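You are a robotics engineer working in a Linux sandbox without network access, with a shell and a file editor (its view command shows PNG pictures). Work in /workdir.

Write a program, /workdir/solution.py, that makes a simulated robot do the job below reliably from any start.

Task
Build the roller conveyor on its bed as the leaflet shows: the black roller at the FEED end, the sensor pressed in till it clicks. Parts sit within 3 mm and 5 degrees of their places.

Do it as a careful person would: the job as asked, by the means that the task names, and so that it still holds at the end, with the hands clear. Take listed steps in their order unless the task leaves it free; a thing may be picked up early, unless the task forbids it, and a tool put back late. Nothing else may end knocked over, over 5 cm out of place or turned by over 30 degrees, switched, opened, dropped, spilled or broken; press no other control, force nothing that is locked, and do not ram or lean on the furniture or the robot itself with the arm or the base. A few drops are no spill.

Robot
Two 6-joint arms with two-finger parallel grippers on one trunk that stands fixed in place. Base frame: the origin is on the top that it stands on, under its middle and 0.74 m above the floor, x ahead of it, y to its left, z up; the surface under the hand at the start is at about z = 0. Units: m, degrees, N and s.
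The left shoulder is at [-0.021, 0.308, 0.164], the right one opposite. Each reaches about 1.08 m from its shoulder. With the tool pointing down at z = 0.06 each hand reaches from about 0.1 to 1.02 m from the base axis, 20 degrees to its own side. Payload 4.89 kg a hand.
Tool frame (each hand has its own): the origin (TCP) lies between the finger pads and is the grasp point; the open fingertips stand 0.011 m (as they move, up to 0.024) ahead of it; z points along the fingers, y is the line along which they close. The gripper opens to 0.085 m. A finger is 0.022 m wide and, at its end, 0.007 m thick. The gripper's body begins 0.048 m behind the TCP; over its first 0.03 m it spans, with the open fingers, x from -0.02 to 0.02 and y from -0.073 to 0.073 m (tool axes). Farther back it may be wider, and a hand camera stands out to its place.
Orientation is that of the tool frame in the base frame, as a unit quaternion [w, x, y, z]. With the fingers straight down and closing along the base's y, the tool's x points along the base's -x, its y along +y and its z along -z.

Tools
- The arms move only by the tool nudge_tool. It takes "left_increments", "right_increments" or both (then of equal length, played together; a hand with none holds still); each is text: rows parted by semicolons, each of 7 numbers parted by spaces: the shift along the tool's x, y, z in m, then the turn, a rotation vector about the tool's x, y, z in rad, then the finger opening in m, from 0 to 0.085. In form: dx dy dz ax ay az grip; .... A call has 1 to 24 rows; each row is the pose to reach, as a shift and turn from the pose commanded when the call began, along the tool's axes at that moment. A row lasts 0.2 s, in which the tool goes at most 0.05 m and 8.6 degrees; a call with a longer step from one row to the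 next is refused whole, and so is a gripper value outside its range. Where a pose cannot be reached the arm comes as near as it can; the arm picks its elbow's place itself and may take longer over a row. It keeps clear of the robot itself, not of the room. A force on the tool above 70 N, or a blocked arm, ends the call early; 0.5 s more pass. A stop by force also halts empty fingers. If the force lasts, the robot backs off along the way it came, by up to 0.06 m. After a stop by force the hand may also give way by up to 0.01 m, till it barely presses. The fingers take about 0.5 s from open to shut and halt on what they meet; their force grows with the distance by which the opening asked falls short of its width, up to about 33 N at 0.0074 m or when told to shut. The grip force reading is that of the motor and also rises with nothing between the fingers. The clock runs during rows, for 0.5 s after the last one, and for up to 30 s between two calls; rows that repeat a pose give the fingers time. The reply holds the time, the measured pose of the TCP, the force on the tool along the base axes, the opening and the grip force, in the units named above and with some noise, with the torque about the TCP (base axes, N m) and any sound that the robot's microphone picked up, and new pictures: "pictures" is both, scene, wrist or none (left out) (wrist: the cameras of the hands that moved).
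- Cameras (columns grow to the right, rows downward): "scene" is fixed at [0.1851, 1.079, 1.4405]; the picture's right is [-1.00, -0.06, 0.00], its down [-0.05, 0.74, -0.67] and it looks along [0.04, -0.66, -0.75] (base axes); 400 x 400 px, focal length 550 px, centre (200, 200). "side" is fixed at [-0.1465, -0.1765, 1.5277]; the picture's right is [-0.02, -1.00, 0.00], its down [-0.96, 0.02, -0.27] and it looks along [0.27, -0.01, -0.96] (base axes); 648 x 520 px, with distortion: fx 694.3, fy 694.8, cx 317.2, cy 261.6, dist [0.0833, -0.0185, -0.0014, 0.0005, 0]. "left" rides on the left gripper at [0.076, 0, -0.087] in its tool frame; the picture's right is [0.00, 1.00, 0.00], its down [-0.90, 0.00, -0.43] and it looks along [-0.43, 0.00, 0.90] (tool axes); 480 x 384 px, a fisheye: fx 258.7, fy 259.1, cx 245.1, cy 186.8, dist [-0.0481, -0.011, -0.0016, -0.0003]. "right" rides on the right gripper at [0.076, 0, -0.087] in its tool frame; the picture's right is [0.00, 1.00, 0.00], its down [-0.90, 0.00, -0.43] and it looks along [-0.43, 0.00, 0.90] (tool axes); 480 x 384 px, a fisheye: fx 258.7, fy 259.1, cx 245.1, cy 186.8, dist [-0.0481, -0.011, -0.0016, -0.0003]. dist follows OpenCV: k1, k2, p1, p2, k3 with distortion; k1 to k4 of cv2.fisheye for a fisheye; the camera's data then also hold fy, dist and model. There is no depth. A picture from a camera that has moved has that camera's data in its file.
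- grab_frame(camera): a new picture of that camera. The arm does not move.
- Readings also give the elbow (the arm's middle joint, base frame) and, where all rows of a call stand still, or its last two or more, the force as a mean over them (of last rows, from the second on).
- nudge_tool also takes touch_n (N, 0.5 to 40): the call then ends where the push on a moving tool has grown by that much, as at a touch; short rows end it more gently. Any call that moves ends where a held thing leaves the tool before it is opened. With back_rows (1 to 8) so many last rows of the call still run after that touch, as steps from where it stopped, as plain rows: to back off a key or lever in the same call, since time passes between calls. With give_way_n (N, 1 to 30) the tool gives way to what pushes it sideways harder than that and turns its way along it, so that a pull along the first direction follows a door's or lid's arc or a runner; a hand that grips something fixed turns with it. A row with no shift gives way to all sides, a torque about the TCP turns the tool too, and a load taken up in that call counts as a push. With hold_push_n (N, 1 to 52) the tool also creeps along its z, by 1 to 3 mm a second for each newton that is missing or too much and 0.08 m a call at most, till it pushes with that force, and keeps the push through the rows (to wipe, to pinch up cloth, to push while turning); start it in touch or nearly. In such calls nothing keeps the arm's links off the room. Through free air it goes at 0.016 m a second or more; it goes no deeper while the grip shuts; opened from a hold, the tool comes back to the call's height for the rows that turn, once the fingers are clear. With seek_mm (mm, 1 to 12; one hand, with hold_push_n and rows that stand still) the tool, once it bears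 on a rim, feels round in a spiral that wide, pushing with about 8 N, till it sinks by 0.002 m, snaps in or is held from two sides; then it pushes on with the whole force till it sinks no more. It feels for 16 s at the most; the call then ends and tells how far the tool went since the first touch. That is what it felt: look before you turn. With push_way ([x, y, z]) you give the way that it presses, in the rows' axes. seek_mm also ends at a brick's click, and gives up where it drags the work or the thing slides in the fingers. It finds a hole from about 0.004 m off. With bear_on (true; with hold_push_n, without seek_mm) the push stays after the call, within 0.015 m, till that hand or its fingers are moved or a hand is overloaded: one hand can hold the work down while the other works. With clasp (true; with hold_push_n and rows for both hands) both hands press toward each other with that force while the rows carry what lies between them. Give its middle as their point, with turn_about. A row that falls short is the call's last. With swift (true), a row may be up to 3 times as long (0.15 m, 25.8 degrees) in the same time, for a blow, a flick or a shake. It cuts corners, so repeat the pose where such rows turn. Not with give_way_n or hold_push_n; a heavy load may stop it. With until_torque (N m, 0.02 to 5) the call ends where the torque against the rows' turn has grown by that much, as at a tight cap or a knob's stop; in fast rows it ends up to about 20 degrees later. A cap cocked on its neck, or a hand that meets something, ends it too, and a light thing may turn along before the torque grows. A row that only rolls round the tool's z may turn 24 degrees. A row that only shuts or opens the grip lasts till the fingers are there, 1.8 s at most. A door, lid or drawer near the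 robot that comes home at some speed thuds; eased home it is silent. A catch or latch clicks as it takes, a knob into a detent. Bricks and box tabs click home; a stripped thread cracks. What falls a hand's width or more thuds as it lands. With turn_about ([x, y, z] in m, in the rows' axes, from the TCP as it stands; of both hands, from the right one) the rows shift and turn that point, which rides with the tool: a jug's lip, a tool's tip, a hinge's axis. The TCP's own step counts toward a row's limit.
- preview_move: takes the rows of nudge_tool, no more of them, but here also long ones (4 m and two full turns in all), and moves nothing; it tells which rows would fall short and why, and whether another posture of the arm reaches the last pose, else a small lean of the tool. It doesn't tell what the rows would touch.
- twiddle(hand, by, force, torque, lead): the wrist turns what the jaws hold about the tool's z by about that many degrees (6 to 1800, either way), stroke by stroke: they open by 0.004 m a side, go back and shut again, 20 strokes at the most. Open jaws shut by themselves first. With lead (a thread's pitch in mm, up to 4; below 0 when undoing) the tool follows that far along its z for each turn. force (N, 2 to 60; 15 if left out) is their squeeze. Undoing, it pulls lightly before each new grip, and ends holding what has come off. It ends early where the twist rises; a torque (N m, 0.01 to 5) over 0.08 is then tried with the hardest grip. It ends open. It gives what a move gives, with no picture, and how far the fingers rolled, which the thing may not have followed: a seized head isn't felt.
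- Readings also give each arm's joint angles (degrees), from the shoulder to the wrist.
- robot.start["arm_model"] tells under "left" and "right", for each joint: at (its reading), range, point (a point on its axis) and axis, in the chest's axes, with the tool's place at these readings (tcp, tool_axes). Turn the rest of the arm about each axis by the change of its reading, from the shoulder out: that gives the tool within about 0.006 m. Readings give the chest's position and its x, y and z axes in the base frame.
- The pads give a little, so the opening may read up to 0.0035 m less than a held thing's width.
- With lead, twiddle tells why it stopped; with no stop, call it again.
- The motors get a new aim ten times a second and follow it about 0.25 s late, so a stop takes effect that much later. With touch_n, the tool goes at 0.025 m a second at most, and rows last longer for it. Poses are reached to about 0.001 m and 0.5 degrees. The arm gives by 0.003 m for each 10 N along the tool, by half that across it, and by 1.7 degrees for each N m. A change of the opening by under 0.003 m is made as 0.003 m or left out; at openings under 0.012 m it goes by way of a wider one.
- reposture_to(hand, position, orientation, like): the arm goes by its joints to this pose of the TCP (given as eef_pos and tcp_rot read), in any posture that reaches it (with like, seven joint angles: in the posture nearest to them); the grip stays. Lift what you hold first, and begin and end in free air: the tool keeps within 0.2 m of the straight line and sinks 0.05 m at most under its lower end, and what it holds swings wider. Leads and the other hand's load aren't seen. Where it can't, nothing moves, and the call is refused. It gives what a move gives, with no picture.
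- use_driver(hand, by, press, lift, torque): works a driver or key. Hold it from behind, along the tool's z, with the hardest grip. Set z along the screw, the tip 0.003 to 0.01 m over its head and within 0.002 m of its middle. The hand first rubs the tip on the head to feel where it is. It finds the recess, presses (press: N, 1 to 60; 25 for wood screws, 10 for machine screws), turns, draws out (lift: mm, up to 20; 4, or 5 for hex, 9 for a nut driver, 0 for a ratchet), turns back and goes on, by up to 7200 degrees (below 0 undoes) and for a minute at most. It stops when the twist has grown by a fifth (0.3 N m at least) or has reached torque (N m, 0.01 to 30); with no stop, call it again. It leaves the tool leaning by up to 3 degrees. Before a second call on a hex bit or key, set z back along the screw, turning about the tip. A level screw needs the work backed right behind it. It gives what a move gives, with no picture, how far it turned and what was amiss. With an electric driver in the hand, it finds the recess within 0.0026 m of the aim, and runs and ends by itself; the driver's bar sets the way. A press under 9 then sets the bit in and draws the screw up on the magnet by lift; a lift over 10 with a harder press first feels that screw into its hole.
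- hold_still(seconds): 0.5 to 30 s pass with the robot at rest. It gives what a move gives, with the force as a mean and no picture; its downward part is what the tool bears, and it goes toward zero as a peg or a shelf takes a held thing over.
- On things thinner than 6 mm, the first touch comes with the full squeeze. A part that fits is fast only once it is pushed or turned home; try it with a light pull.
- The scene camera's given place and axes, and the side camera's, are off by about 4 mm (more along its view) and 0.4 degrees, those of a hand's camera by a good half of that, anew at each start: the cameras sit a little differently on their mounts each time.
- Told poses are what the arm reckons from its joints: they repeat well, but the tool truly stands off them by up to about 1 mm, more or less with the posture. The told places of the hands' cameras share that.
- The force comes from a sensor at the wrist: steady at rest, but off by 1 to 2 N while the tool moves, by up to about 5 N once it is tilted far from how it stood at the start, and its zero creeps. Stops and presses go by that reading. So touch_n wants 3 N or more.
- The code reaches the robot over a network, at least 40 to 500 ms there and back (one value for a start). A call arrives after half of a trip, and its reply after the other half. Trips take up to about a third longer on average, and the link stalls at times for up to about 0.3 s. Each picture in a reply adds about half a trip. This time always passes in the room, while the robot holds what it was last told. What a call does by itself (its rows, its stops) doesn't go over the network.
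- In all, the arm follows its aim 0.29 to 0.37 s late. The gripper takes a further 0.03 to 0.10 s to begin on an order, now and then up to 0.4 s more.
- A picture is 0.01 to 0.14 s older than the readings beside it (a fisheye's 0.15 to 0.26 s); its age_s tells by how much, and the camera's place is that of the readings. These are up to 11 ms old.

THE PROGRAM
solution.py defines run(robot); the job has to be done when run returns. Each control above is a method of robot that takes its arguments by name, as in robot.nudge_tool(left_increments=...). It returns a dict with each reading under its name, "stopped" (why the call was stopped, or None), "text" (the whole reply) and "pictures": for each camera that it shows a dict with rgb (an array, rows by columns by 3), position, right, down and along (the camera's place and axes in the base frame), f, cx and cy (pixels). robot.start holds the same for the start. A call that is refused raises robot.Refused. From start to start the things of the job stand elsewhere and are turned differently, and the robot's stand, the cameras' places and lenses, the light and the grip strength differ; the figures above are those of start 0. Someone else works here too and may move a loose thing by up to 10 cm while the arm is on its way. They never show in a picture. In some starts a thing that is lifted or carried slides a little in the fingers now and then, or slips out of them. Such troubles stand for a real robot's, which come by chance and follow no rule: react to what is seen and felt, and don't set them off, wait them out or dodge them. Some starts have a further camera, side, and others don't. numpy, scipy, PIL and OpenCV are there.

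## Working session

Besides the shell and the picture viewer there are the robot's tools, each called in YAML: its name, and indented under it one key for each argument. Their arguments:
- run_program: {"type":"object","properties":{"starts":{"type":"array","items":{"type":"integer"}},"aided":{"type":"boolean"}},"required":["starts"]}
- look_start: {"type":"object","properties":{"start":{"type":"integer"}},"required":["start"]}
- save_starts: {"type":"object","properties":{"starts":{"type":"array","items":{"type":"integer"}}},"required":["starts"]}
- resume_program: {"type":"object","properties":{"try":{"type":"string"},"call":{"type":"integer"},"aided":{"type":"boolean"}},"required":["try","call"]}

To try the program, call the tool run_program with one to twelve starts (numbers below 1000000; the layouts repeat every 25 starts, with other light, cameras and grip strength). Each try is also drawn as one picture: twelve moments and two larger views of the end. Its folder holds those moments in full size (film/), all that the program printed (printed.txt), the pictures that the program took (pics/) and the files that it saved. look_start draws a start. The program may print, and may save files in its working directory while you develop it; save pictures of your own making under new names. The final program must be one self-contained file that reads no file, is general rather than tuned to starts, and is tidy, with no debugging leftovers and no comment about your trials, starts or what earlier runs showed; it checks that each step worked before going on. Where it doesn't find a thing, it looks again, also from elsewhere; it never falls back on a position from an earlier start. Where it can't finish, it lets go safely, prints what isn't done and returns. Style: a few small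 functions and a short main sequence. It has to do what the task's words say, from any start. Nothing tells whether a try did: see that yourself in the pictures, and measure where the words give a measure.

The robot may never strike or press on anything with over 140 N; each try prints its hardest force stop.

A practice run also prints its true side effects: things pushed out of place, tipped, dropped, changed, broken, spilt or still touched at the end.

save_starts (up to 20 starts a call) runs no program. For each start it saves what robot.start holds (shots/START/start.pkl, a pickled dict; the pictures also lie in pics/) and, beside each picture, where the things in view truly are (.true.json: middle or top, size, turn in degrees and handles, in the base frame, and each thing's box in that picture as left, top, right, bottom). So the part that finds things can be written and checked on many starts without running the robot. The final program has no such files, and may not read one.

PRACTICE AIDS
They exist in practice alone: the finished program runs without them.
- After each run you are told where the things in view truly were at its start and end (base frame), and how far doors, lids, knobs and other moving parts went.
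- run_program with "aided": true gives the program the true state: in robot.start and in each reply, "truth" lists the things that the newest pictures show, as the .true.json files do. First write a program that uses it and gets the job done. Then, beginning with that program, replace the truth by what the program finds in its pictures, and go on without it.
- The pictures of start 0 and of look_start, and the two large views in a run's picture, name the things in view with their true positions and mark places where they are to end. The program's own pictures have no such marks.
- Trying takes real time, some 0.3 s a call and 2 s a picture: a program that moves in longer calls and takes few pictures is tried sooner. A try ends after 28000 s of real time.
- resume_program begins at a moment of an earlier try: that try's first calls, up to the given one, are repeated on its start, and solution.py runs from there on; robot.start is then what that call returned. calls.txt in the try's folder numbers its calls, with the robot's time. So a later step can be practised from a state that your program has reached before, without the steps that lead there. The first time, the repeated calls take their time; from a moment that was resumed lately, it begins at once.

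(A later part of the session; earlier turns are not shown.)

```bash
cd /workdir; cat src/h_find.py src/i_hands.py
```

```text
from g_plan import *


# ---------------------------------------------------------------- finding a loose part

UNSEEN_END = 0.12  # the redness granted to an end of the sensor that no picture shows


def confirmed(thing, view, screens):
    """Whether a view shows the thing where it is thought to be."""
    support = refit(thing, [view], screens, FIXED, reaches=(2,)).support
    share = colour_share(thing, [view], screens)
    log(f"    confirm {thing.kind.name} support {support:.2f} share {share:.2f}")  # dev
    return support > 0.6 or share > thing.kind.least_share and support > (0.1 if share > 0.9 else 0.25)


def laid_flat(part):
    """The part as it would lie on the table, on the face that is most nearly down."""
    axis = np.argmax(np.abs(part.pose[2, :3]))
    face = part.pose[:3, axis] * np.sign(part.pose[2, axis])
    level = Thing(part.kind, twist([*part.middle, *np.cross(face, UP)]) @ shift(*-part.middle) @ part.pose)
    return Thing(part.kind, shift(z=-level.lowest) @ level.pose, flat=True)


def best_lookalike(part, screens):
    """Of the poses that look much like a part's, turned or shifted along it, the one its pictures bear out best."""
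    kind, views, middle = part.kind, part.views, shift(*part.kind.core.mean(0))
    starts = [Thing(kind, part.pose @ middle @ twin @ inverse(middle)) for twin in kind.lookalikes]
    if kind in ON_BARE_TABLE and part.lowest < 0.008:
        starts += [laid_flat(start) for start in [part, *starts]]
    fits = [part] + [refit(start, views, screens, spread=(0.005, 0.005, 0.003, 0.04, 0.04, 0.3),
                           reaches=(10, 8, 6, 4, 3, 2, 1.5, 1.5)) for start in starts]
    fits = [refit(Thing(kind, fit.pose @ shift(x * MM), flat=fit.flat), views, screens, reaches=(3, 2, 1.5, 1.5))
            for fit in fits for x in range(-12, 13, 2)]
    best = max(fits, key=lambda fit: fit.support + 0.18 * fit.flat)
    log("    lookalikes", show(part.pose, best.pose), f"{part.support:.2f} {best.support:.2f}", best.flat)  # dev
    return best


def on_the_frames(cell, kind, views):
    """Guesses for a roller that fell on the conveyor, where it is hard to tell from those in their seats."""
    return [Thing(kind, cell.bed.pose @ shift(x * MM, 0, 0.065) @ turn("z", 90), 0.4, views)
            for x in range(-110, 111, 10) if kind in cell.fallen and kind.solids is ROLLER_SHAPE]


def look_round(cell, guess, distance):
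    """The parts of a guess's kind that new pictures from that distance show; the sure and near ones first."""
    kind, spot, reach = guess.kind, guess.middle, 0.2 + distance / 3
    views = cell.look_at(spot, distance=distance, along=guess.pose[:3, 0])
    parts = [part for part in cell.parts(guess) if part.kind is not SENSOR]
    hunches = [hunch for hunch in on_the_frames(cell, kind, views) if np.linalg.norm(hunch.middle - spot) < reach]
    found = find(kind, 2, views, cell.table_area(spot, reach), parts, cell.tent(), kind in cell.fallen, hunches)
    found = [part for part in found if part.support > 0.55 or sunk_in(cell.refuted, part) < 0.3]
    log("    look", kind.name, np.round(spot, 3), round(distance, 2), len(views),  # dev
        [(np.round(part.middle, 3).tolist(), round(float(part.support), 2)) for part in found])  # dev
    return sorted(found, key=lambda part: np.linalg.norm(part.middle - spot) / 2 - min(part.support, 0.6))


def inspect(cell, guess):
    """Measures a part from close by, and follows it up if it has moved. None if it is gone."""
    for _ in range(3):
        found = look_round(cell, guess, 0.11 + guess.kind.length / 3)
        if found and np.linalg.norm(found[0].middle - guess.middle) < 0.045:
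            cell.note([part for part in found[1:] if part.support > 0.55])
            return best_lookalike(found[0], cell.things(guess))
        cell.refuted += guess.solids
        if not any(part.support > 0.55 for part in found) and guess in cell.loose:
            found = look_round(cell, guess, 0.3) or found
        if not found:
            return None
        guess.pose = found[0].pose
    return None


def redness(pose, view):
    """How much redder than the rest of the sensor's top face its middle looks, or None where the view hides it."""
    points = apply(pose, np.mgrid[-6:7:2, -6:7:2, 15:16].reshape(3, -1).T * MM)
    pixels = view.pixels(points)
    if unit(view.pose[:3, 3] - points.mean(0)) @ pose[:3, 2] < 0.3 or sample(view.clear, pixels).min() < 1:
        return None
    red, green, _ = (sample(view.image, pixels) / view.arm.white).T
    return np.ptp(np.percentile(green / (red + 0.01), (10, 90)))


def find_dot(cell, sensor):
    """Turns the sensor's pose so that its z axis points to the end with the red dot; tells whether there is one."""
    ends, reds = [sensor.pose, sensor.pose @ turn("x", 180)], []
    for end in ends:
        if end[2, 2] > -0.5 and all(redness(end, view) is None for view in sensor.views):
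            sensor.views = sensor.views + cell.look_at(sensor.middle, 1, facing=[unit(end[:3, 2] + 1.2 * UP)])
        seen = [red for red in (redness(end, view) for view in sensor.views) if red is not None]
        reds.append(max(seen, default=UNSEEN_END))
        log("    dot", seen)  # dev
        if reds[-1] > 0.25:
            break
    sensor.pose = ends[np.argmax(reds)]
    return max(reds) >= UNSEEN_END and reds != [UNSEEN_END] * 2


def sightings(cell, kind):
    """Where parts of a kind were last seen, and then, if none of those remains, where a search shows them."""
    last_seen = [part for part in cell.loose if part.kind is kind]
    start, (x0, x1, y0, y1) = (last_seen or [cell.bed])[0].middle, cell.table_area()
    yield from last_seen
    spots = itertools.product(np.linspace(x0 + 0.15, x1 - 0.17, 3), np.linspace(y0 + 0.17, y1 - 0.1, 6), [0])
    for spot in sorted(spots, key=lambda spot: np.linalg.norm(spot - start)):
        if not any(part.kind is kind for part in cell.loose):
            guess = Thing(kind, shift(*spot + cell.random.uniform(-0.06, 0.06, 3) * [1, 1, 0]))
            yield from look_round(cell, guess, cell.random.uniform(0.2, 0.3))


def measured(cell, guess):
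    """A loose part as new pictures show it, which takes the guess's place among the known ones; or None."""
    part = inspect(cell, guess)
    cell.loose = [other for other in cell.loose if other is not guess]
    if part and part.kind is SENSOR and not find_dot(cell, part):
        cell.refuted += part.solids
        return None
    if part:
        cell.loose = [part] + [other for other in cell.loose if sunk_in(part.solids, other) < 0.3]
    return part


def loose_parts(cell, kind):
    """The loose parts of a kind, each freshly measured."""
    return filter(None, (measured(cell, guess) for guess in sightings(cell, kind)))
from h_find import *


# ---------------------------------------------------------------- picking and seating

BITE = 0.003  # the fingers go at least this far past the middle of a part, unless they touch something
BETWEEN_PADS = blocks((-10, 10, 0, 0, -12, 22)).skin(0.003)[0]
# How a load may have moved between the pads: millimetres aside and down, and degrees about the closing axis.
SLIGHT_MOVES = list(itertools.product([0], range(-3, 43, 3), (0, -3, 3)))
ALL_MOVES = list(itertools.product((0, -5, 5), range(-12, 37, 4), range(-56, 57, 7)))


def fall_angle(tool):
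    """Degrees, about the closing axis, from the fingers' direction to the way a load would slide."""
    return np.degrees(np.arctan2(-tool[2, 0], -tool[2, 2]))


def fit_load(load, views, axes, move=(0, 0, 0), reaches=(4, 3, 2, 1.5)):
    """The load, in the tool's axes, fitted to views after a move in some axes; the first view is the hand's own."""
    rest = shift(move[0] * MM, 0, move[1] * MM) @ turn("y", move[2]) @ inverse(axes) @ load.pose
    aside, down, pitch = (0.0004, 0.001, 0.01) if len(views) == 1 else (0.002, 0.002, 0.04)
    state, support, evidence = fit_edges(
        load.kind, views, lambda state, view: inverse(view.pose) @ views[0].tool @ axes @ twist(state) @ rest,
        (aside, 0.0004, down, 0.005, pitch, 0.008), reaches=reaches)
    return Thing(load.kind, axes @ twist(state) @ rest, support, views, evidence)


def locate_load(load, views, moves):
    """Where some views show the load in the fingers; the less change that takes, the likelier."""
    tool = views[0].tool
    pinch = np.average(BETWEEN_PADS, axis=0, weights=np.maximum(-load.solids.distance(BETWEEN_PADS), 1e-9))
    falls = [fall_angle(tool)]
    falls += [fall for fall in (fall_angle(last.tool) for last in load.views[:1]) if abs(fall - falls[0]) > 20]
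    frames = [shift(*pinch) @ turn("y", fall) for fall in falls]

    def merit(entry):
        axes, fit = entry
        slide = offset(axes, fit.pose @ inverse(load.pose) @ axes)
        doubt = (0.06 * ramp(np.linalg.norm(slide[:3]), 0.0005, 0.003) + 0.1 * ramp(-slide[2], 0.001, 0.004)
                 + 0.15 * ramp(abs(slide[4]), 0.01, 0.05)) / len(views)
        share = colour_share(Thing(load.kind, tool @ fit.pose), views) if load.kind.colour in HUES else 1
        pinched = fit.solids.distance(BETWEEN_PADS).min() < 0.001
        return (fit.evidence + 50) * (fit.support + 1) * (1 - doubt) * share ** 2 * pinched

    fits = sorted(((axes, fit_load(load, views, axes, move, (5, 3, 2))) for axes in frames for move in moves), key=merit)
    fits = [(axes, fit_load(fit, views, axes, reaches=(3, 2, 1.5))) for axes, fit in fits[-6:]]
    best = max((frames[0], fit_load(load, views, frames[0])), *fits, key=merit)[1]
    log("    in hand", show(shift(*pinch), best.pose @ inverse(load.pose) @ shift(*pinch)),  # dev
        f"support {best.support:.2f} evidence {best.evidence:.0f} views {len(views)}")  # dev
    return best


def measure_load(cell, arm):
    """Measures the load with the hand's own camera, and notes whether that leaves any doubt."""
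    before, arm.load = arm.load, locate_load(arm.load, [cell.snap(arm)], SLIGHT_MOVES)
    arm.unsure |= arm.load.support < 0.4 or np.linalg.norm(arm.load.middle - before.middle) > 0.004
    if arm.load.support < 0.4:
        arm.load.pose = before.pose


def check_load(cell, arm):
    """Measures the load; if it has slid or is hard to make out, the other hand looks at it from the side."""
    measure_load(cell, arm)
    if arm.unsure:
        heading, sides = arm.other.parked, unit(np.outer((1, -1), arm.pose[:3, 1]) + 0.6 * UP)
        looks = (cell.look_at(apply(arm.pose, arm.load.middle) - 0.02 * UP, 1, distance, facing=sides)
                 for distance in (0.15, 0.21, 0.28))
        views = next(filter(None, looks), [])
        cell.park(arm.other, heading)
        if views:
            arm.load = locate_load(arm.load, arm.load.views + views, ALL_MOVES)
            arm.unsure = arm.load.support < 0.4


def grip(cell, part, transfer):
    """From just short of the part: checks that it is still there, and closes the fingers on it."""
    arm, view, screens = transfer.arm, cell.snap(transfer.arm), cell.things(part)
    seen = refit(part, [view, *part.views], screens, spread=(0.003, 0.003, 0.002, 0.03, 0.03, 0.04))
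    log("    hover", show(part.pose, seen.pose), f"support {seen.support:.2f}")  # dev
    if not confirmed(seen, view, screens):
        cell.refuted += part.solids
        raise Setback(f"the {part.kind.name} is no longer where it was seen")
    part.pose = seen.pose
    grasp = part.pose @ transfer.grasp
    goal = grasp @ shift(z=max(BITE - transfer.depth, 0))
    bumps = Solids()
    if arm.glide(grasp @ shift(z=-0.03), touch_n=6) or arm.glide(goal, stride=0.005, touch_n=6):
        bumps = under_fingertips(transfer.opening).at(arm.pose)
        log("    touched", show(grasp, arm.pose), arm.force, transfer.depth)  # dev
        arm.glide(arm.pose @ shift(z=fingertip(transfer.opening) - fingertip(transfer.width) - 0.0002))
    if offset(arm.pose, grasp)[2] < transfer.depth + 0.001:
        arm.set_grip(0)
    log("    grip", arm.opening, show(grasp, arm.pose), arm.force)  # dev
    if not transfer.width - 0.004 < arm.opening < transfer.width + 0.002:
        let_go(arm, transfer.opening)
        cell.fallen.add(part.kind)
        cell.refuted += part.solids
        cell.bumps += bumps
        cell.loose.sort(key=lambda other: other is part)
        raise Setback(f"the fingers did not get hold of the {part.kind.name}")
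    miss = offset(arm.pose, grasp)
    arm.load, arm.held = Thing(part.kind, shift(miss[0], 0, miss[2]) @ inverse(transfer.grasp)), arm.opening
    arm.origin, arm.unsure = [(arm.pose, part)], False


def approach(cell, part, transfer):
    """Brings the open hand to just short of its grasp; tells whether there was a way."""
    grasp = part.pose @ transfer.grasp
    transfer.arm.set_grip(transfer.opening)
    return cell.go(transfer.arm, grasp @ shift(z=-STANDOFF), then=[grasp])


def fetch(cell, part, transfer):
    """Takes up a loose part and measures it in the fingers; tells whether there was a way to it."""
    arm = transfer.arm
    log(f"  {arm.side} lean {lean(part.pose @ transfer.grasp):.0f}", transfer.opening, transfer.release, transfer.park,  # dev
        np.round(transfer.grasp[:3, 3], 3))  # dev
    if not cell.park(arm.other, transfer.park) or not approach(cell, part, transfer):
        return False
    grip(cell, part, transfer)
    cell.loose.remove(part)
    for hand in cell.arms:
        hand.sounds.clear()
    arm.glide(shift(z=part.kind.entry + HEADROOM + LIFT) @ arm.pose, stride=0.008)
    measure_load(cell, arm)
    return True


def let_go(arm, opening):
    arm.load = None
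    arm.set_grip(opening)
    arm.glide(arm.pose @ shift(z=-STANDOFF), stride=0.015)


def hand_over(cell, give, take, pose):
    """Carries the load to a pose in the air, where the other hand takes it."""
    giver, taker = give.arm, take.arm
    if not cell.go(giver, pose @ inverse(giver.load.pose)):
        raise Setback("there is no way to the handover")
    measure_load(cell, giver)
    part = Thing(giver.load.kind, giver.pose @ giver.load.pose, views=giver.load.views)
    if not approach(cell, part, take):
        raise Setback("the other hand finds no way to the handover")
    grip(cell, part, take)
    taker.origin = []
    let_go(giver, give.opening)
    cell.park(giver, take.park)
    measure_load(cell, taker)


def hover(cell, arm, goal):
    """Carries the load to just above where a tool pose would put it; tells whether there was a way, and room."""
    posture = arm.solve(goal)
    if posture is None or arm.gaps([posture], cell.obstacles(), arm.opening)[1].min() < -0.004:
        log("    no room at the goal")  # dev
        return False
    return cell.go(arm, shift(z=arm.load.kind.entry + HEADROOM + SLIDE) @ goal, then=[goal])


def lower(arm, goal):
    """Lowers the load until it bears, feeling round if that is on a rim; tells whether it got into its seat."""
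    entry = arm.load.kind.entry
    bears = (arm.glide(shift(z=entry + 0.004) @ goal, stride=0.004, touch_n=6)
             or arm.glide(shift(z=-0.012) @ goal, stride=0.002, touch_n=6))
    log("    lowered", np.round((arm.pose[:3, 3] - goal[:3, 3]) * 1000, 1), arm.force)  # dev
    if arm.pose[2, 3] > goal[2, 3] + 0.003:
        arm.press(10)
        log("    pressed", np.round((arm.pose[:3, 3] - goal[:3, 3]) * 1000, 1), arm.force)  # dev
    if goal[2, 3] + 0.65 * entry < arm.pose[2, 3] < goal[2, 3] + entry + 0.004:
        arm.press(10, seek_mm=4)
        log("    sought", np.round((arm.pose[:3, 3] - goal[:3, 3]) * 1000, 1), arm.force, pose_error(arm.pose, goal)[1])  # dev
    return bears and arm.pose[2, 3] < goal[2, 3] + 0.65 * entry


def realign(cell, views, screens=Solids()):
    """Corrects the pose of the bed, with all that stands on it, from some views."""
    things = [cell.bed, *cell.placed]
    screens = screens + joined(part.solids for part in cell.loose)
    seen = refit(Thing(Group(things), np.eye(4)), views, screens, LEVEL, reaches=(6, 4, 3, 2, 1.5))
    log("    bed", show(cell.bed.pose, seen.pose @ cell.bed.pose), f"{seen.support:.2f}")  # dev
    if seen.support > 0.55:
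        for thing in things:
            thing.pose = seen.pose @ thing.pose


def seat_load(cell, step, arm, twin):
    """Carries the load to its seat and sets it in; tells whether it was felt to go all the way down."""
    def goal():
        return step.seat(cell) @ twin @ inverse(arm.load.pose)

    for _ in range(4):
        if not hover(cell, arm, goal()):
            break
        check_load(cell, arm)
        realign(cell, arm.load.views[:1], arm.load.solids.at(arm.pose))
        if arm.load.support < 0.2 or not hover(cell, arm, goal()):
            break
        above = arm.pose[2, 3]
        if lower(arm, goal()):
            return arm.pose[2, 3] < goal()[2, 3] + 0.003
        arm.unsure = True
        arm.glide(shift(z=above - arm.pose[2, 3]) @ arm.pose, stride=0.006)
    raise Setback(f"the {step.kind.name} does not go into its seat")


def put_down(cell, arm, places):
    """Sets the load down at the first of some places in reach, each a tool pose over a floor height, or else here."""
    kind = arm.load.kind

    def goal(tool, floor):
        return shift(z=floor - Thing(kind, tool @ arm.load.pose).lowest) @ tool

    place = next((place for place in places if hover(cell, arm, goal(*place))), None) or (arm.pose, 0)
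    lower(arm, goal(*place))
    cell.fallen.add(kind)
    cell.loose.insert(0, Thing(kind, arm.pose @ arm.load.pose))
    let_go(arm, arm.held + 0.012)


def is_at(cell, part, views):
    """Whether the views show a part within tolerance of its pose; it takes two to tell its height."""
    give = 1 if len(views) == 1 else 3
    seen = refit(part, views, cell.things(part), (0.0015, 0.0015, 0.001 * give, 0.01 * give, 0.01 * give, 0.01))
    error = np.linalg.norm(apply(seen.pose, part.kind.core) - apply(part.pose, part.kind.core), axis=1).max()
    log("    placed", part.kind.name, show(part.pose, seen.pose), f"{error * 1000:.1f} support {seen.support:.2f}")  # dev
    return seen.support > 0.55 and error < 0.0035


def check_seated(cell, step, arm, twin, felt_down):
    """Looks at a part that was let go of; it counts as placed only if it is seen in its seat."""
    part = Thing(step.kind, step.seat(cell) @ twin)
    for glance in (True, False) if felt_down else (False,):
        views = [cell.snap(arm)] if glance else cell.look_at(part.middle, distance=0.16, along=part.pose[:3, 0])
        realign(cell, views, part.solids)
        part.pose = step.seat(cell) @ twin
        if is_at(cell, part, views):
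            cell.settle(refit(part, views, cell.things(), np.divide(LEVEL, 3), reaches=(3, 2, 1.5)))
            return
    cell.loose.insert(0, part)
    cell.fallen.add(step.kind)
    raise Setback(f"the {step.kind.name} is not in its seat")


def press_home(cell, sensor):
    """Bears on the sensor's top with closed fingers, harder and harder, until it clicks."""
    top = shift(*apply(sensor.pose, (0, 0, 0.015)))
    tools = [(arm, top @ turn("z", heading_of(sensor.pose) + yaw) @ turn("y", 180) @ shift(z=-fingertip(0)))
             for arm in cell.arms for yaw in (0, 90, 180, 270)]
    tools = [(arm, tool) for arm, tool in tools if arm.solve(tool) is not None]
    for arm, tool in sorted(tools, key=lambda entry: strain(entry[0].solve(entry[1]))):
        cell.park(arm.other)
        if cell.go(arm, shift(z=0.03) @ tool, then=[tool]):
            arm.set_grip(0)
            arm.glide(shift(z=-0.004) @ tool, stride=0.003, touch_n=5)
            for force in 15, 22, 29, 36, 43:
                if not cell.heard("snap", "click"):
                    arm.press(force)
            arm.glide(shift(z=STANDOFF) @ tool, stride=0.008)
            break
    if not cell.heard("snap", "click"):
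        raise Setback("the sensor has not clicked")
```

```bash
cd /workdir; cat src/j_job.py; cat dev/build.py; cat dev/chaos.py
```

```text
from i_hands import *


# ---------------------------------------------------------------- the job

ATTEMPTS = 16


@dataclass
class Step:
    """A part and its seat: a place on the bed, or on the parts that some earlier steps set."""
    kind: Kind
    place: np.ndarray
    on: tuple = ()

    def seat(self, cell):
        drifts = [cell.placed[index].middle - Thing(STEPS[index].kind, cell.bed.pose @ STEPS[index].place).middle
                  for index in self.on]
        return shift(*np.mean(drifts or [np.zeros(3)], axis=0)) @ cell.bed.pose @ self.place


STEPS = ([Step(FRAME, shift(0, y, 0.012)) for y in (0.04, -0.04)]
         + [Step(BLACK_ROLLER if x == NOTCHES[0] else SILVER_ROLLER, shift(x * MM, 0, 0.051) @ turn("z", 90), (0, 1))
            for x in NOTCHES]
         + [Step(RAIL, shift(0, y, 0.062), (index,)) for index, y in enumerate((0.04, -0.04))]
         + [Step(END_STOP, shift(0.145, 0, 0.012)), Step(ARCH, shift(0.04, 0, 0.012)),
            Step(SENSOR, shift(0.04, 0, 0.135), (11,))])


def deliver(cell, step, transfer):
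    felt_down = seat_load(cell, step, transfer.arm, transfer.twin)
    let_go(transfer.arm, transfer.release)
    check_seated(cell, step, transfer.arm, transfer.twin, felt_down)


def has_landed(cell, step, part):
    """Whether a part lies in its seat already, as after a slip just above it."""
    for twin in step.kind.twins:
        seated = Thing(step.kind, step.seat(cell) @ twin)
        if seated.solids.distance(apply(part.pose, step.kind.core)).max() < 0.001:
            cell.loose.remove(part)
            cell.settle(seated)
            return True
    return False


def set_aside(cell, part, places):
    """Moves a part to the first of some places on the table that there is a way to, which ends the attempt."""
    for place in places:
        for transfer in ways(cell, part, place, []):
            log("  set aside", part.kind.name, np.round(place[:3, 3], 2), round(place[2, 2], 1))  # dev
            if fetch(cell, part, transfer):
                put_down(cell, transfer.arm, [(place @ transfer.twin @ inverse(transfer.arm.load.pose), 0)])
                cell.start_afresh()
                raise Setback(f"the {part.kind.name} had to be set aside first")


def make_room(cell, part):
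    """Takes away the nearest loose part that may be keeping the fingers from another."""
    gaps = {other: other.solids.distance(apply(part.pose, part.kind.core)).min() for other in cell.loose}
    for other in sorted(gaps, key=gaps.get):
        if other is not part and gaps[other] < 0.07 and (other := measured(cell, other)):
            set_aside(cell, other, stands(cell, other, other.kind.rests))


def install(cell, step):
    """One attempt to bring a part to its seat: directly, or turned over by way of the other hand or the table."""
    for part in loose_parts(cell, step.kind):
        seat = step.seat(cell)
        if has_landed(cell, step, part):
            return None
        for transfer in ways(cell, part, seat, cell.tried):
            if fetch(cell, part, transfer):
                return deliver(cell, step, transfer)
        if step.kind in (FRAME, RAIL):
            for give, take, pose in handovers(cell, part, seat):
                log("  handover", np.round(pose[:3, 3], 2), np.round(take.grasp[:3, 3], 3))  # dev
                if fetch(cell, part, give):
                    hand_over(cell, give, take, pose)
                    return deliver(cell, step, take)
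        else:
            set_aside(cell, part, stopovers(cell, part, seat))
    cell.start_afresh()
    for part in [part for part in cell.loose if part.kind is step.kind]:
        make_room(cell, part)
    raise Setback(f"no {step.kind.name} can be taken to its seat")


def dropped(cell, part):
    """The part where it would land if it fell straight down."""
    obstacles = cell.obstacles()
    while not sunk_in(obstacles, part):
        part.pose = shift(z=-0.004) @ part.pose
    return part


def retreats(cell, arm):
    """Where a load may be left: as it lay before, or as the hand stood there, or else on the bare table."""
    for tool, before in arm.origin:
        yield before.pose @ inverse(arm.load.pose), before.lowest
        yield tool, before.lowest
    part = Thing(arm.load.kind, arm.pose @ arm.load.pose)
    yield from ((shift(*spot - part.middle) @ arm.pose, 0) for spot in cell.free_spots(part))


def recover(cell):
    """Empties the hands after a setback; a part that fell will be looked for under the hand."""
    for arm in cell.arms:
        try:
            if arm.load and not arm.lost_load:
                put_down(cell, arm, retreats(cell, arm))
        except Setback as setback:
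            print(f"Setback: {setback}.")
        if arm.lost_load:
            cell.loose.insert(0, dropped(cell, Thing(arm.load.kind, arm.pose @ arm.load.pose)))
            cell.fallen.add(arm.load.kind)
            cell.tried.clear()
            let_go(arm, arm.held + 0.012)


def persist(cell, action, *arguments):
    """Tries an action again after each setback, a few times."""
    cell.start_afresh()
    for attempt in range(ATTEMPTS):
        try:
            return action(cell, *arguments)
        except Setback as setback:
            print(f"Setback: {setback}.")
            recover(cell)
            if attempt == ATTEMPTS - 1 or any(arm.load for arm in cell.arms):
                raise


def misplaced(cell):
    """The names of the parts that a last look does not show in their seats."""
    doubtful = list(cell.placed)
    for x in -0.08, 0.08, 0:
        if doubtful:
            views = cell.look_at(apply(cell.bed.pose, (x, 0, 0.05)), distance=0.22)
            realign(cell, views)
            doubtful = [part for part in doubtful if not is_at(cell, part, views)]
    return [part.kind.name for part in doubtful]


def stand_clear(cell):
    """Puts down whatever is still held, and takes both hands away from the work."""
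    for action, *arguments in (recover,), *((Cell.park, arm) for arm in cell.arms):
        try:
            action(cell, *arguments)
        except (Setback, cell.robot.Refused) as trouble:
            print(f"While standing clear: {trouble}.")


def run(robot):
    cell = Cell(robot)
    try:
        cell.explore()
        log([(t.kind.name, np.round(t.middle, 3).tolist(), round(float(t.support), 2)) for t in cell.loose])  # dev
        for step in STEPS:
            log(step.kind.name)  # dev
            persist(cell, install, step)
        persist(cell, press_home, cell.placed[-1])
        wrong = misplaced(cell)
        print(f"Not seen in place: {', '.join(wrong)}." if wrong else "The conveyor is built and the sensor has clicked.")
    except (Setback, robot.Refused) as trouble:
        left = [step.kind.name for step in STEPS[len(cell.placed):]] + ["the sensor's click"]
        print(f"Stopped: {trouble}. Not done: {', '.join(left)}.")
    stand_clear(cell)
"""build.py [final]: concatenates src into solution.py (final) or restores the dev wrapper"""
import re,sys,shutil
ORDER='a_geometry c_arm b_parts d_motion e_vision f_cell g_plan h_find i_hands j_job'.split()
def text():
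    out=[]
    for name in ORDER:
        lines=[l for l in open(f'/workdir/src/{name}.py').read().split('\n') if not re.match(r'from [a-z]_\w+ import \*',l) and not l.endswith('# dev')]
        out.append('\n'.join(lines).strip('\n'))
    s='\n\n\n'.join(out)+'\n'
    return re.sub(r'\n{4,}','\n\n\n',s)
if __name__=='__main__':
    if sys.argv[1:]==['final']:
        s=text(); compile(s,'solution.py','exec'); open('/workdir/solution.py','w').write(s); print(len(s.split('\n')),'lines')
    else: shutil.copy('/workdir/dev/wrapper.py','/workdir/solution.py'); print('wrapper')
"""practice only: in aided runs, drops parts on purpose so that the recovery gets exercised; always caps the calls per step"""
import sys,json,numpy as np
import j_job,d_motion,i_hands,f_cell
from j_job import *
class Budget(Exception): pass
NAMES={'side frame':'side frame','black roller':'drive roller','silver roller':'roller','guide rail':'guide rail','end stop':'end stop','sensor arch':'sensor arch','sensor':'counting sensor'}
def install(r):
    cfg=json.load(open('/workdir/dev/chaos.json')); aided='truth' in r.start
    rng=np.random.default_rng(int(abs(r.start['left_eef_pos'][0])*1e4)+cfg['seed']); S=dict(drops=0,plan=None,first=0,kind=None,seen={})
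    nudge,fetch,persist,snap=Arm.nudge,j_job.fetch,j_job.persist,Cell.snap
    def my_fetch(cell,part,transfer):
        ok=fetch(cell,part,transfer)
        S['plan']=rng.uniform(0,1) if ok and aided and S['drops']<cfg['max'] and rng.random()<cfg['p'].get(part.kind.name,cfg['p']['*']) else None
        return ok
    def my_nudge(arm,poses,**guards):
        if S['plan'] is not None and arm.load and not guards and arm.grip==0 and len(poses)>5:
            k=1+int(S['plan']*(len(poses)-3)); S['plan']=None; S['drops']+=1
            rows=arm.rows(poses[:k+2]); (key,text),=rows.items(); lines=text.split(';')
            lines=[l if i<k else l.rsplit(' ',1)[0]+f' {min(arm.held+0.008,0.085):.4f}' for i,l in enumerate(lines)]
            arm.read(arm.robot.nudge_tool(**{key:';'.join(lines+[lines[-1]]*2)}))
            print('    CHAOS drop',arm.load.kind.name,np.round(apply(arm.pose,arm.load.middle),3))
            return nudge(arm,[arm.pose]*4)
        return nudge(arm,poses,**guards)
    def my_snap(cell,arm):
        if len(r.calls)-S['first']>cfg['budget'] and S['kind'] and not any(a.load for a in cell.arms): raise Budget()
        v=snap(cell,arm); r.states[v.k]['caller']=sys._getframe(1).f_code.co_name
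        if aided and S['kind'] in cell.fallen:
            for t in r.calls[-1][2].get('truth',[]):
                if t['name']==NAMES[S['kind'].name] and all(np.linalg.norm(p.middle-t['centre'])>0.015 for p in cell.placed if p.kind is S['kind']):
                    key=t['name'],tuple(np.round(t['centre'],2))
                    if key not in S['seen'] and not arm.load and not arm.other.load: S['seen'][key]=1; print('    TRUTH',t['name'],t['centre'],t['yaw'],t['tilt'])
        return v
    def my_persist(cell,action,step):
        S.update(drops=0,plan=None,first=len(r.calls),kind=step.kind if action is j_job.install else None)
        try: persist(cell,action,step); print('  STEP DONE',step.kind.name,'calls',len(r.calls)-S['first'],'drops',S['drops'])
        except Budget:
            print('  STEP GIVEN UP',step.kind.name,len(r.calls))
            if step.kind in (FRAME,ARCH,SENSOR) or not aided: raise Setback('dev budget')
            cell.settle(Thing(step.kind,step.seat(cell)))
        finally: S['kind']=None
    Arm.nudge,j_job.fetch,j_job.persist,Cell.snap=my_nudge,my_fetch,my_persist,my_snap
```

run_program:
  starts: [609,601,602,605,611,618,620]

```text
start 609: the program ran to its end; ended at 1406 s after 638 calls; force stops 0; side effects: none; picture: runs/036_start609/film.png
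truly, at the start (base frame, m): side frame middle [0.267, -0.466, 0.039], turned -85.0 degrees; guide rail middle [0.187, -0.499, 0.008], turned 92.0 degrees; side frame middle [0.321, -0.461, 0.039], turned -85.0 degrees; guide rail middle [-0.002, -0.221, 0.008], turned -110.0 degrees; drive roller middle [0.252, 0.194, 0.018], turned -89.0 degrees; roller middle [0.252, 0.154, 0.018], turned -89.0 degrees; roller middle [0.253, 0.114, 0.018], turned -89.0 degrees; roller middle [0.035, 0.203, 0.012], turned 132.0 degrees; roller middle [0.251, 0.274, 0.018], turned -89.0 degrees; roller middle [0.251, 0.234, 0.018], turned -89.0 degrees; sensor arch middle [0.491, 0.235, 0.058], turned 95.0 degrees; end stop middle [0.41, -0.005, 0.044], turned 0.0 degrees; counting sensor middle [0.39, 0.085, 0.012], turned -145.0 degrees; leaflet middle [0.571, -0.076, 0.133], turned -87.0 degrees; slotted block middle [0.41, -0.005, 0.009], turned 0.0 degrees; frame rack middle [0.294, -0.464, 0.009], turned -85.0 degrees
truly, at the end (base frame, m): side frame middle [0.3, -0.1, 0.043], turned -90.0 degrees; guide rail middle [0.22, -0.099, 0.07], turned -90.0 degrees; side frame middle [0.22, -0.1, 0.043], turned -90.0 degrees; guide rail middle [0.3, -0.101, 0.07], turned -90.0 degrees; drive roller middle [0.26, 0.0, 0.051], turned -90.0 degrees; roller middle [0.261, -0.16, 0.051], turned -91.0 degrees; roller middle [0.26, -0.04, 0.051], turned -91.0 degrees; roller middle [0.26, -0.2, 0.051], turned 90.0 degrees; roller middle [0.26, -0.08, 0.051], turned -91.0 degrees; roller middle [0.26, -0.12, 0.051], turned -91.0 degrees; sensor arch middle [0.26, -0.14, 0.07], turned -90.0 degrees; end stop middle [0.26, -0.246, 0.048], turned -90.0 degrees; counting sensor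 middle [0.26, -0.14, 0.135], turned 90.0 degrees; arch stand middle [0.36, 0.265, 0.009], turned 0.0 degrees
MB 421 cpu 116 setbacks 3 [] The conveyor is built and the sensor has clicked.

start 601: the program ran to its end; ended at 867 s after 452 calls; force stops 0; side effects: none; picture: runs/036_start601/film.png
truly, at the start (base frame, m): side frame middle [0.412, -0.357, 0.039], turned -75.0 degrees; guide rail middle [0.155, -0.292, 0.008], turned 91.0 degrees; side frame middle [0.464, -0.342, 0.039], turned -75.0 degrees; guide rail middle [0.283, -0.375, 0.008], turned -68.0 degrees; drive roller middle [0.265, 0.262, 0.018], turned -83.0 degrees; roller middle [0.27, 0.222, 0.018], turned -83.0 degrees; roller middle [0.275, 0.183, 0.018], turned -83.0 degrees; roller middle [0.063, 0.307, 0.012], turned 93.0 degrees; roller middle [0.254, 0.341, 0.018], turned -83.0 degrees; roller middle [0.26, 0.302, 0.018], turned -83.0 degrees; sensor arch middle [0.564, 0.307, 0.058], turned -26.0 degrees; end stop middle [0.476, 0.018, 0.044], turned -25.0 degrees; counting sensor middle [0.367, 0.171, 0.012], turned 50.0 degrees; leaflet middle [0.636, -0.023, 0.133], turned -90.0 degrees; arch stand middle [0.41, 0.315, 0.009], turned 0.0 degrees; slotted block middle [0.476, 0.018, 0.009], turned -25.0 degrees
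truly, at the end (base frame, m): side frame middle [0.27, -0.049, 0.043], turned 90.0 degrees; guide rail middle [0.35, -0.049, 0.07], turned 90.0 degrees; side frame middle [0.35, -0.05, 0.043], turned 90.0 degrees; guide rail middle [0.27, -0.049, 0.07], turned -90.0 degrees; drive roller middle [0.311, 0.051, 0.051], turned -90.0 degrees; roller middle [0.309, -0.109, 0.051], turned -90.0 degrees; roller middle [0.31, 0.011, 0.051], turned -90.0 degrees; roller middle [0.31, -0.149, 0.051], turned 90.0 degrees; roller middle [0.311, -0.029, 0.051], turned -90.0 degrees; roller middle [0.309, -0.069, 0.051], turned -90.0 degrees; sensor arch middle [0.309, -0.089, 0.07], turned -90.0 degrees; end stop middle [0.309, -0.196, 0.048], turned -91.0 degrees; counting sensor middle [0.309, -0.089, 0.135], turned 90.0 degrees; frame rack middle [0.438, -0.349, 0.009], turned -75.0 degrees; arch stand middle [0.41, 0.315, 0.009], turned 0.0 degrees
MB 395 cpu 80 setbacks 0 [] The conveyor is built and the sensor has clicked.

start 602: the program ran to its end; ended at 746 s after 435 calls; force stops 0; side effects: none; picture: runs/036_start602/film.png
truly, at the start (base frame, m): side frame middle [0.413, -0.573, 0.039], turned -77.0 degrees; guide rail middle [0.111, -0.598, 0.008], turned -166.0 degrees; side frame middle [0.466, -0.56, 0.039], turned -77.0 degrees; guide rail middle [0.323, -0.568, 0.008], turned -90.0 degrees; drive roller middle [0.161, -0.066, 0.012], turned -138.0 degrees; roller middle [0.275, 0.016, 0.018], turned -90.0 degrees; roller middle [0.275, -0.024, 0.018], turned -90.0 degrees; roller middle [0.067, 0.158, 0.012], turned 9.0 degrees; roller middle [0.275, 0.136, 0.018], turned -90.0 degrees; roller middle [0.275, 0.096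, 0.018], turned -90.0 degrees; sensor arch middle [0.5, 0.006, 0.058], turned 86.0 degrees; end stop middle [0.455, -0.191, 0.044], turned -30.0 degrees; counting sensor middle [0.373, -0.03, 0.012], turned -85.0 degrees; slotted block middle [0.455, -0.191, 0.009], turned -30.0 degrees; roller cradle middle [0.275, 0.075, 0.006], turned -90.0 degrees; arch stand middle [0.496, 0.095, 0.009], turned 0.0 degrees
truly, at the end (base frame, m): side frame middle [0.27, -0.249, 0.043], turned 90.0 degrees; guide rail middle [0.27, -0.249, 0.07], turned 90.0 degrees; side frame middle [0.35, -0.25, 0.043], turned 90.0 degrees; guide rail middle [0.351, -0.25, 0.07], turned 90.0 degrees; drive roller middle [0.31, -0.15, 0.051], turned 90.0 degrees; roller middle [0.31, -0.269, 0.051], turned -90.0 degrees; roller middle [0.311, -0.309, 0.051], turned -90.0 degrees; roller middle [0.311, -0.35, 0.051], turned -90.0 degrees; roller middle [0.311, -0.189, 0.051], turned -90.0 degrees; roller middle [0.311, -0.229, 0.051], turned -90.0 degrees; sensor arch middle [0.311, -0.29, 0.07], turned 90.0 degrees; end stop middle [0.31, -0.396, 0.048], turned -90.0 degrees; counting sensor middle [0.311, -0.29, 0.135], turned 91.0 degrees; leaflet middle [0.633, -0.254, 0.133], turned -89.0 degrees; frame rack middle [0.44, -0.566, 0.009], turned -77.0 degrees
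MB 349 cpu 45 setbacks 0 [] The conveyor is built and the sensor has clicked.

start 605: the program ran to its end; ended at 1177 s after 614 calls; force stops 0; side effects: none; picture: runs/036_start605/film.png
truly, at the start (base frame, m): side frame middle [0.356, -0.392, 0.039], turned -102.0 degrees; guide rail middle [0.49, -0.122, 0.008], turned -89.0 degrees; side frame middle [0.409, -0.404, 0.039], turned -102.0 degrees; guide rail middle [0.087, -0.236, 0.008], turned 104.0 degrees; drive roller middle [0.201, 0.254, 0.018], turned -84.0 degrees; roller middle [0.205, 0.214, 0.018], turned -84.0 degrees; roller middle [0.209, 0.174, 0.018], turned -84.0 degrees; roller middle [0.367, 0.489, 0.012], turned 143.0 degrees; roller middle [0.193, 0.333, 0.018], turned -84.0 degrees; roller middle [0.197, 0.294, 0.018], turned -84.0 degrees; sensor arch middle [0.587, 0.263, 0.058], turned 94.0 degrees; end stop middle [0.467, 0.062, 0.044], turned 15.0 degrees; counting sensor middle [0.34, 0.232, 0.012], turned -66.0 degrees; leaflet middle [0.629, -0.05, 0.133], turned -90.0 degrees; slotted block middle [0.467, 0.062, 0.009], turned 15.0 degrees; arch stand middle [0.41, 0.315, 0.009], turned 0.0 degrees
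truly, at the end (base frame, m): side frame middle [0.27, -0.05, 0.043], turned 90.0 degrees; guide rail middle [0.35, -0.049, 0.07], turned -90.0 degrees; side frame middle [0.35, -0.05, 0.043], turned 90.0 degrees; guide rail middle [0.27, -0.049, 0.07], turned 90.0 degrees; drive roller middle [0.309, 0.051, 0.051], turned -90.0 degrees; roller middle [0.31, -0.109, 0.051], turned -90.0 degrees; roller middle [0.311, 0.011, 0.051], turned -90.0 degrees; roller middle [0.31, -0.15, 0.051], turned 90.0 degrees; roller middle [0.31, -0.069, 0.051], turned -90.0 degrees; roller middle [0.31, -0.03, 0.051], turned -90.0 degrees; sensor arch middle [0.31, -0.09, 0.07], turned 90.0 degrees; end stop middle [0.31, -0.196, 0.048], turned 90.0 degrees; counting sensor middle [0.31, -0.09, 0.135], turned 91.0 degrees; frame rack middle [0.382, -0.398, 0.009], turned -102.0 degrees; arch stand middle [0.41, 0.315, 0.009], turned 0.0 degrees
MB 427 cpu 116 setbacks 8 [] The conveyor is built and the sensor has clicked.

start 611: the program ran to its end; ended at 904 s after 450 calls; force stops 0; side effects: none; picture: runs/036_start611/film.png
truly, at the start (base frame, m): side frame middle [0.407, -0.3, 0.039], turned -76.0 degrees; guide rail middle [0.119, -0.229, 0.008], turned -125.0 degrees; side frame middle [0.46, -0.286, 0.039], turned -76.0 degrees; guide rail middle [0.281, -0.269, 0.008], turned -101.0 degrees; drive roller middle [0.243, 0.353, 0.018], turned -91.0 degrees; roller middle [0.242, 0.313, 0.018], turned -91.0 degrees; roller middle [0.242, 0.273, 0.018], turned -91.0 degrees; roller middle [0.212, 0.594, 0.012], turned -58.0 degrees; roller middle [0.244, 0.433, 0.018], turned -91.0 degrees; roller middle [0.244, 0.393, 0.018], turned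 -91.0 degrees; sensor arch middle [0.452, 0.344, 0.062], turned 40.0 degrees; end stop middle [0.489, 0.101, 0.044], turned 22.0 degrees; counting sensor middle [0.441, 0.201, 0.012], turned 24.0 degrees; leaflet middle [0.635, 0.063, 0.133], turned -90.0 degrees; frame rack middle [0.433, -0.293, 0.009], turned -76.0 degrees; slotted block middle [0.489, 0.101, 0.009], turned 22.0 degrees
truly, at the end (base frame, m): side frame middle [0.35, 0.05, 0.043], turned 90.0 degrees; guide rail middle [0.351, 0.05, 0.07], turned -90.0 degrees; side frame middle [0.27, 0.05, 0.043], turned 90.0 degrees; guide rail middle [0.27, 0.05, 0.07], turned -90.0 degrees; drive roller middle [0.31, 0.151, 0.051], turned 90.0 degrees; roller middle [0.311, -0.009, 0.051], turned -90.0 degrees; roller middle [0.309, 0.031, 0.051], turned -90.0 degrees; roller middle [0.311, -0.05, 0.051], turned -90.0 degrees; roller middle [0.311, 0.111, 0.051], turned 90.0 degrees; roller middle [0.31, 0.07, 0.051], turned 90.0 degrees; sensor arch middle [0.31, 0.01, 0.07], turned 90.0 degrees; end stop middle [0.31, -0.096, 0.048], turned 90.0 degrees; counting sensor middle [0.31, 0.01, 0.135], turned -90.0 degrees; arch stand middle [0.424, 0.401, 0.009], turned -7.0 degrees; frame rack middle [0.433, -0.293, 0.009], turned -76.0 degrees
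MB 402 cpu 56 setbacks 1 [] The conveyor is built and the sensor has clicked.

start 618: the program ran to its end; ended at 940 s after 458 calls; force stops 0; side effects: none; picture: runs/036_start618/film.png
truly, at the start (base frame, m): side frame middle [0.358, -0.25, 0.039], turned -90.0 degrees; guide rail middle [0.083, -0.199, 0.008], turned -93.0 degrees; side frame middle [0.412, -0.25, 0.039], turned -90.0 degrees; guide rail middle [0.281, -0.24, 0.008], turned 89.0 degrees; drive roller middle [0.275, 0.415, 0.018], turned -82.0 degrees; roller middle [0.281, 0.376, 0.018], turned -82.0 degrees; roller middle [0.286, 0.336, 0.018], turned -82.0 degrees; roller middle [0.198, 0.605, 0.012], turned 150.0 degrees; roller middle [0.263, 0.495, 0.018], turned -82.0 degrees; roller middle [0.269, 0.455, 0.018], turned -82.0 degrees; sensor arch middle [0.522, 0.439, 0.062], turned -30.0 degrees; end stop middle [0.465, 0.226, 0.044], turned 11.0 degrees; counting sensor middle [0.393, 0.38, 0.012], turned 143.0 degrees; leaflet middle [0.619, 0.122, 0.133], turned -93.0 degrees; slotted block middle [0.465, 0.226, 0.009], turned 11.0 degrees; conveyor bed middle [0.31, 0.1, 0.012], turned -90.0 degrees
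truly, at the end (base frame, m): side frame middle [0.27, 0.1, 0.043], turned -90.0 degrees; guide rail middle [0.27, 0.1, 0.07], turned -90.0 degrees; side frame middle [0.35, 0.1, 0.043], turned -90.0 degrees; guide rail middle [0.35, 0.099, 0.07], turned 90.0 degrees; drive roller middle [0.31, 0.2, 0.051], turned 89.0 degrees; roller middle [0.311, 0.08, 0.051], turned 89.0 degrees; roller middle [0.31, 0.16, 0.051], turned -90.0 degrees; roller middle [0.31, 0.0, 0.051], turned 89.0 degrees; roller middle [0.31, 0.12, 0.051], turned -91.0 degrees; roller middle [0.31, 0.04, 0.051], turned -91.0 degrees; sensor arch middle [0.31, 0.06, 0.07], turned -90.0 degrees; end stop middle [0.31, -0.046, 0.048], turned 90.0 degrees; counting sensor middle [0.31, 0.06, 0.135], turned -90.0 degrees; arch stand middle [0.49, 0.471, 0.009], turned 14.0 degrees; slotted block middle [0.465, 0.226, 0.009], turned 11.0 degrees; frame rack middle [0.385, -0.25, 0.009], turned -90.0 degrees
MB 392 cpu 58 setbacks 2 [] The conveyor is built and the sensor has clicked.

start 620: the program ran to its end; ended at 755 s after 438 calls; force stops 0; side effects: none; picture: runs/036_start620/film.png
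truly, at the start (base frame, m): side frame middle [0.341, -0.288, 0.039], turned -93.0 degrees; guide rail middle [0.118, 0.015, 0.008], turned -83.0 degrees; side frame middle [0.395, -0.29, 0.039], turned -93.0 degrees; guide rail middle [0.215, -0.339, 0.008], turned -55.0 degrees; drive roller middle [0.266, 0.344, 0.018], turned -90.0 degrees; roller middle [0.266, 0.304, 0.018], turned -90.0 degrees; roller middle [0.267, 0.264, 0.018], turned -90.0 degrees; roller middle [0.33, 0.577, 0.012], turned -58.0 degrees; roller middle [0.265, 0.424, 0.018], turned -90.0 degrees; roller middle [0.266, 0.384, 0.018], turned -90.0 degrees; sensor arch middle [0.496, 0.461, 0.062], turned -9.0 degrees; end stop middle [0.471, 0.049, 0.044], turned 32.0 degrees; counting sensor middle [0.42, 0.267, 0.012], turned 37.0 degrees; leaflet middle [0.634, 0.136, 0.133], turned -91.0 degrees; arch stand middle [0.456, 0.406, 0.009], turned -14.0 degrees; slotted block middle [0.471, 0.049, 0.009], turned 32.0 degrees
truly, at the end (base frame, m): side frame middle [0.27, 0.05, 0.043], turned -90.0 degrees; guide rail middle [0.35, 0.051, 0.07], turned -90.0 degrees; side frame middle [0.35, 0.05, 0.043], turned -90.0 degrees; guide rail middle [0.27, 0.051, 0.07], turned -90.0 degrees; drive roller middle [0.31, 0.151, 0.051], turned 90.0 degrees; roller middle [0.311, 0.03, 0.051], turned -90.0 degrees; roller middle [0.311, 0.111, 0.051], turned -90.0 degrees; roller middle [0.31, -0.05, 0.051], turned -90.0 degrees; roller middle [0.31, 0.071, 0.051], turned 90.0 degrees; roller middle [0.31, -0.009, 0.051], turned 90.0 degrees; sensor arch middle [0.31, 0.01, 0.07], turned -90.0 degrees; end stop middle [0.31, -0.096, 0.048], turned 90.0 degrees; counting sensor middle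 [0.31, 0.01, 0.135], turned -90.0 degrees; arch stand middle [0.456, 0.406, 0.009], turned -14.0 degrees; frame rack middle [0.368, -0.289, 0.009], turned -93.0 degrees
MB 390 cpu 50 setbacks 0 [] The conveyor is built and the sensor has clicked.
```

```bash
cd /workdir; for s in 605 609 618 611; do echo == $s; grep -n -i "setback\|STEP DONE\|NOTE\|STOP" runs/036_start$s/log.txt | cut -c1-170 | grep -v "drops 0$" ; done; cat dev/ch.py | head -20
```

```text
== 605
1:      #5      #8      #11      #14      #17      #20      #23      #26      #31      #34      #37      #40      #47      #50      #53      #56[('side frame', [0.409, -0
139:Setback: the fingers did not get hold of the guide rail.
154:end stop
155:      #373      #376    look end stop [0.468 0.062 0.044] 0.13 2 [([0.469, 0.063, 0.044], 0.9)]
159:    confirm end stop support 0.62 share 0.99
166:    placed end stop [-1.2, 0.1, -0.0, 0.2, 0.0, 0.1] 1.2 support 0.99
191:    STOP right stopped in row 7 (right hand): the held thing left the tool; the commanded pose is now the measured one [0.3423 0.2466 0.2099] 0.0
192:    NOTE heard: thud
193:Setback: the sensor slipped out of the fingers.
200:Setback: the sensor is no longer where it was seen.
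207:Setback: the sensor is no longer where it was seen.
214:Setback: the sensor is no longer where it was seen.
221:Setback: the sensor is no longer where it was seen.
228:Setback: the sensor is no longer where it was seen.
235:Setback: the sensor is no longer where it was seen.
250:    NOTE heard: snap
263:    placed end stop [-1.0, 0.1, 0.4, 0.1, 1.0, -0.2] 1.2 support 0.95
== 609
1:      #5      #8      #11      #14      #17      #20      #23      #26      #31      #34      #37      #40      #47      #50      #53      #56[('side frame', [0.268, -0
24:    STOP right stopped in row 11 (right hand): the held thing left the tool; the commanded pose is now the measured one [ 0.3439 -0.3374  0.1288] 0.0
25:Setback: the side frame slipped out of the fingers.
41:Setback: the side frame does not go into its seat.
193:end stop
194:      #496      #499    look end stop [ 0.41  -0.005  0.045] 0.13 2 [([0.41, -0.005, 0.045], 0.93)]
198:    confirm end stop support 0.81 share 1.00
207:    placed end stop [1.6, -0.4, -0.3, -0.3, -0.1, -0.2] 1.8 support 1.00
219:Setback: the sensor arch does not go into its seat.
251:    NOTE heard: snap
264:    placed end stop [1.6, 0.3, -2.5, -0.1, -0.4, -0.2] 3.1 support 0.92
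== 618
1:      #5      #8      #11      #14      #17      #20      #23      #26      #32      #35      #38      #41      #46      #49      #52      #55[('side frame', [0.412, -0
50:Setback: the silver roller is no longer where it was seen.
150:end stop
151:      #361      #364    look end stop [0.465 0.226 0.044] 0.13 2 [([0.466, 0.226, 0.044], 0.85)]
155:    confirm end stop support 0.82 share 1.00
158:    STOP left stopped in row 19 (left hand): the held thing left the tool; the commanded pose is now the measured one [ 0.3107 -0.0457  0.1224] 0.0
159:Setback: the end stop slipped out of the fingers.
160:      #382      #385    look end stop [ 0.311 -0.046  0.046] 0.13 2 [([0.31, -0.047, 0.048], 0.98)]
193:    NOTE heard: snap
206:    placed end stop [2.3, -0.9, -0.2, -0.6, -1.4, -0.4] 2.6 support 0.89
== 611
1:      #5      #8      #11      #14      #17      #20      #23      #26      #32      #35      #38      #41      #46      #49      #52      #55[('side frame', [0.407, -0
120:Setback: the guide rail is no longer where it was seen.
151:end stop
152:      #356      #359    look end stop [0.489 0.101 0.044] 0.13 2 [([0.49, 0.101, 0.044], 0.91)]
156:    confirm end stop support 0.81 share 1.00
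163:    placed end stop [-1.0, 0.5, -0.5, -0.0, 0.1, -0.2] 1.3 support 1.00
195:    NOTE heard: snap
208:    placed end stop [-0.9, 0.1, -0.8, 0.1, 0.8, -0.3] 1.3 support 0.97
"""ch.py RUN [lo hi]: digest of a chaos run"""
import sys,re
L=open(f'/workdir/runs/{sys.argv[1]}/log.txt').read().split('\n'); k=0
lo,hi=(int(sys.argv[2]),int(sys.argv[3])) if len(sys.argv)>2 else (None,None)
for l in L:
    m=re.findall(r'#(\d+)',l)
    if m: k=int(m[-1])
    t=re.sub(r'#\d+','',l).strip(); t=re.sub(r'\s+',' ',t)
    if lo is not None:
        if lo<=k<=hi and t and 'route: none' not in t and 'goal blocked' not in t: print(k,t[:170])
    elif re.search('CHAOS|TRUTH|STEP|Setback|Stopped|leant|struck|handover|stopover|Traceback|Error|Not seen|touched|While',t): print(k,t[:110])
```

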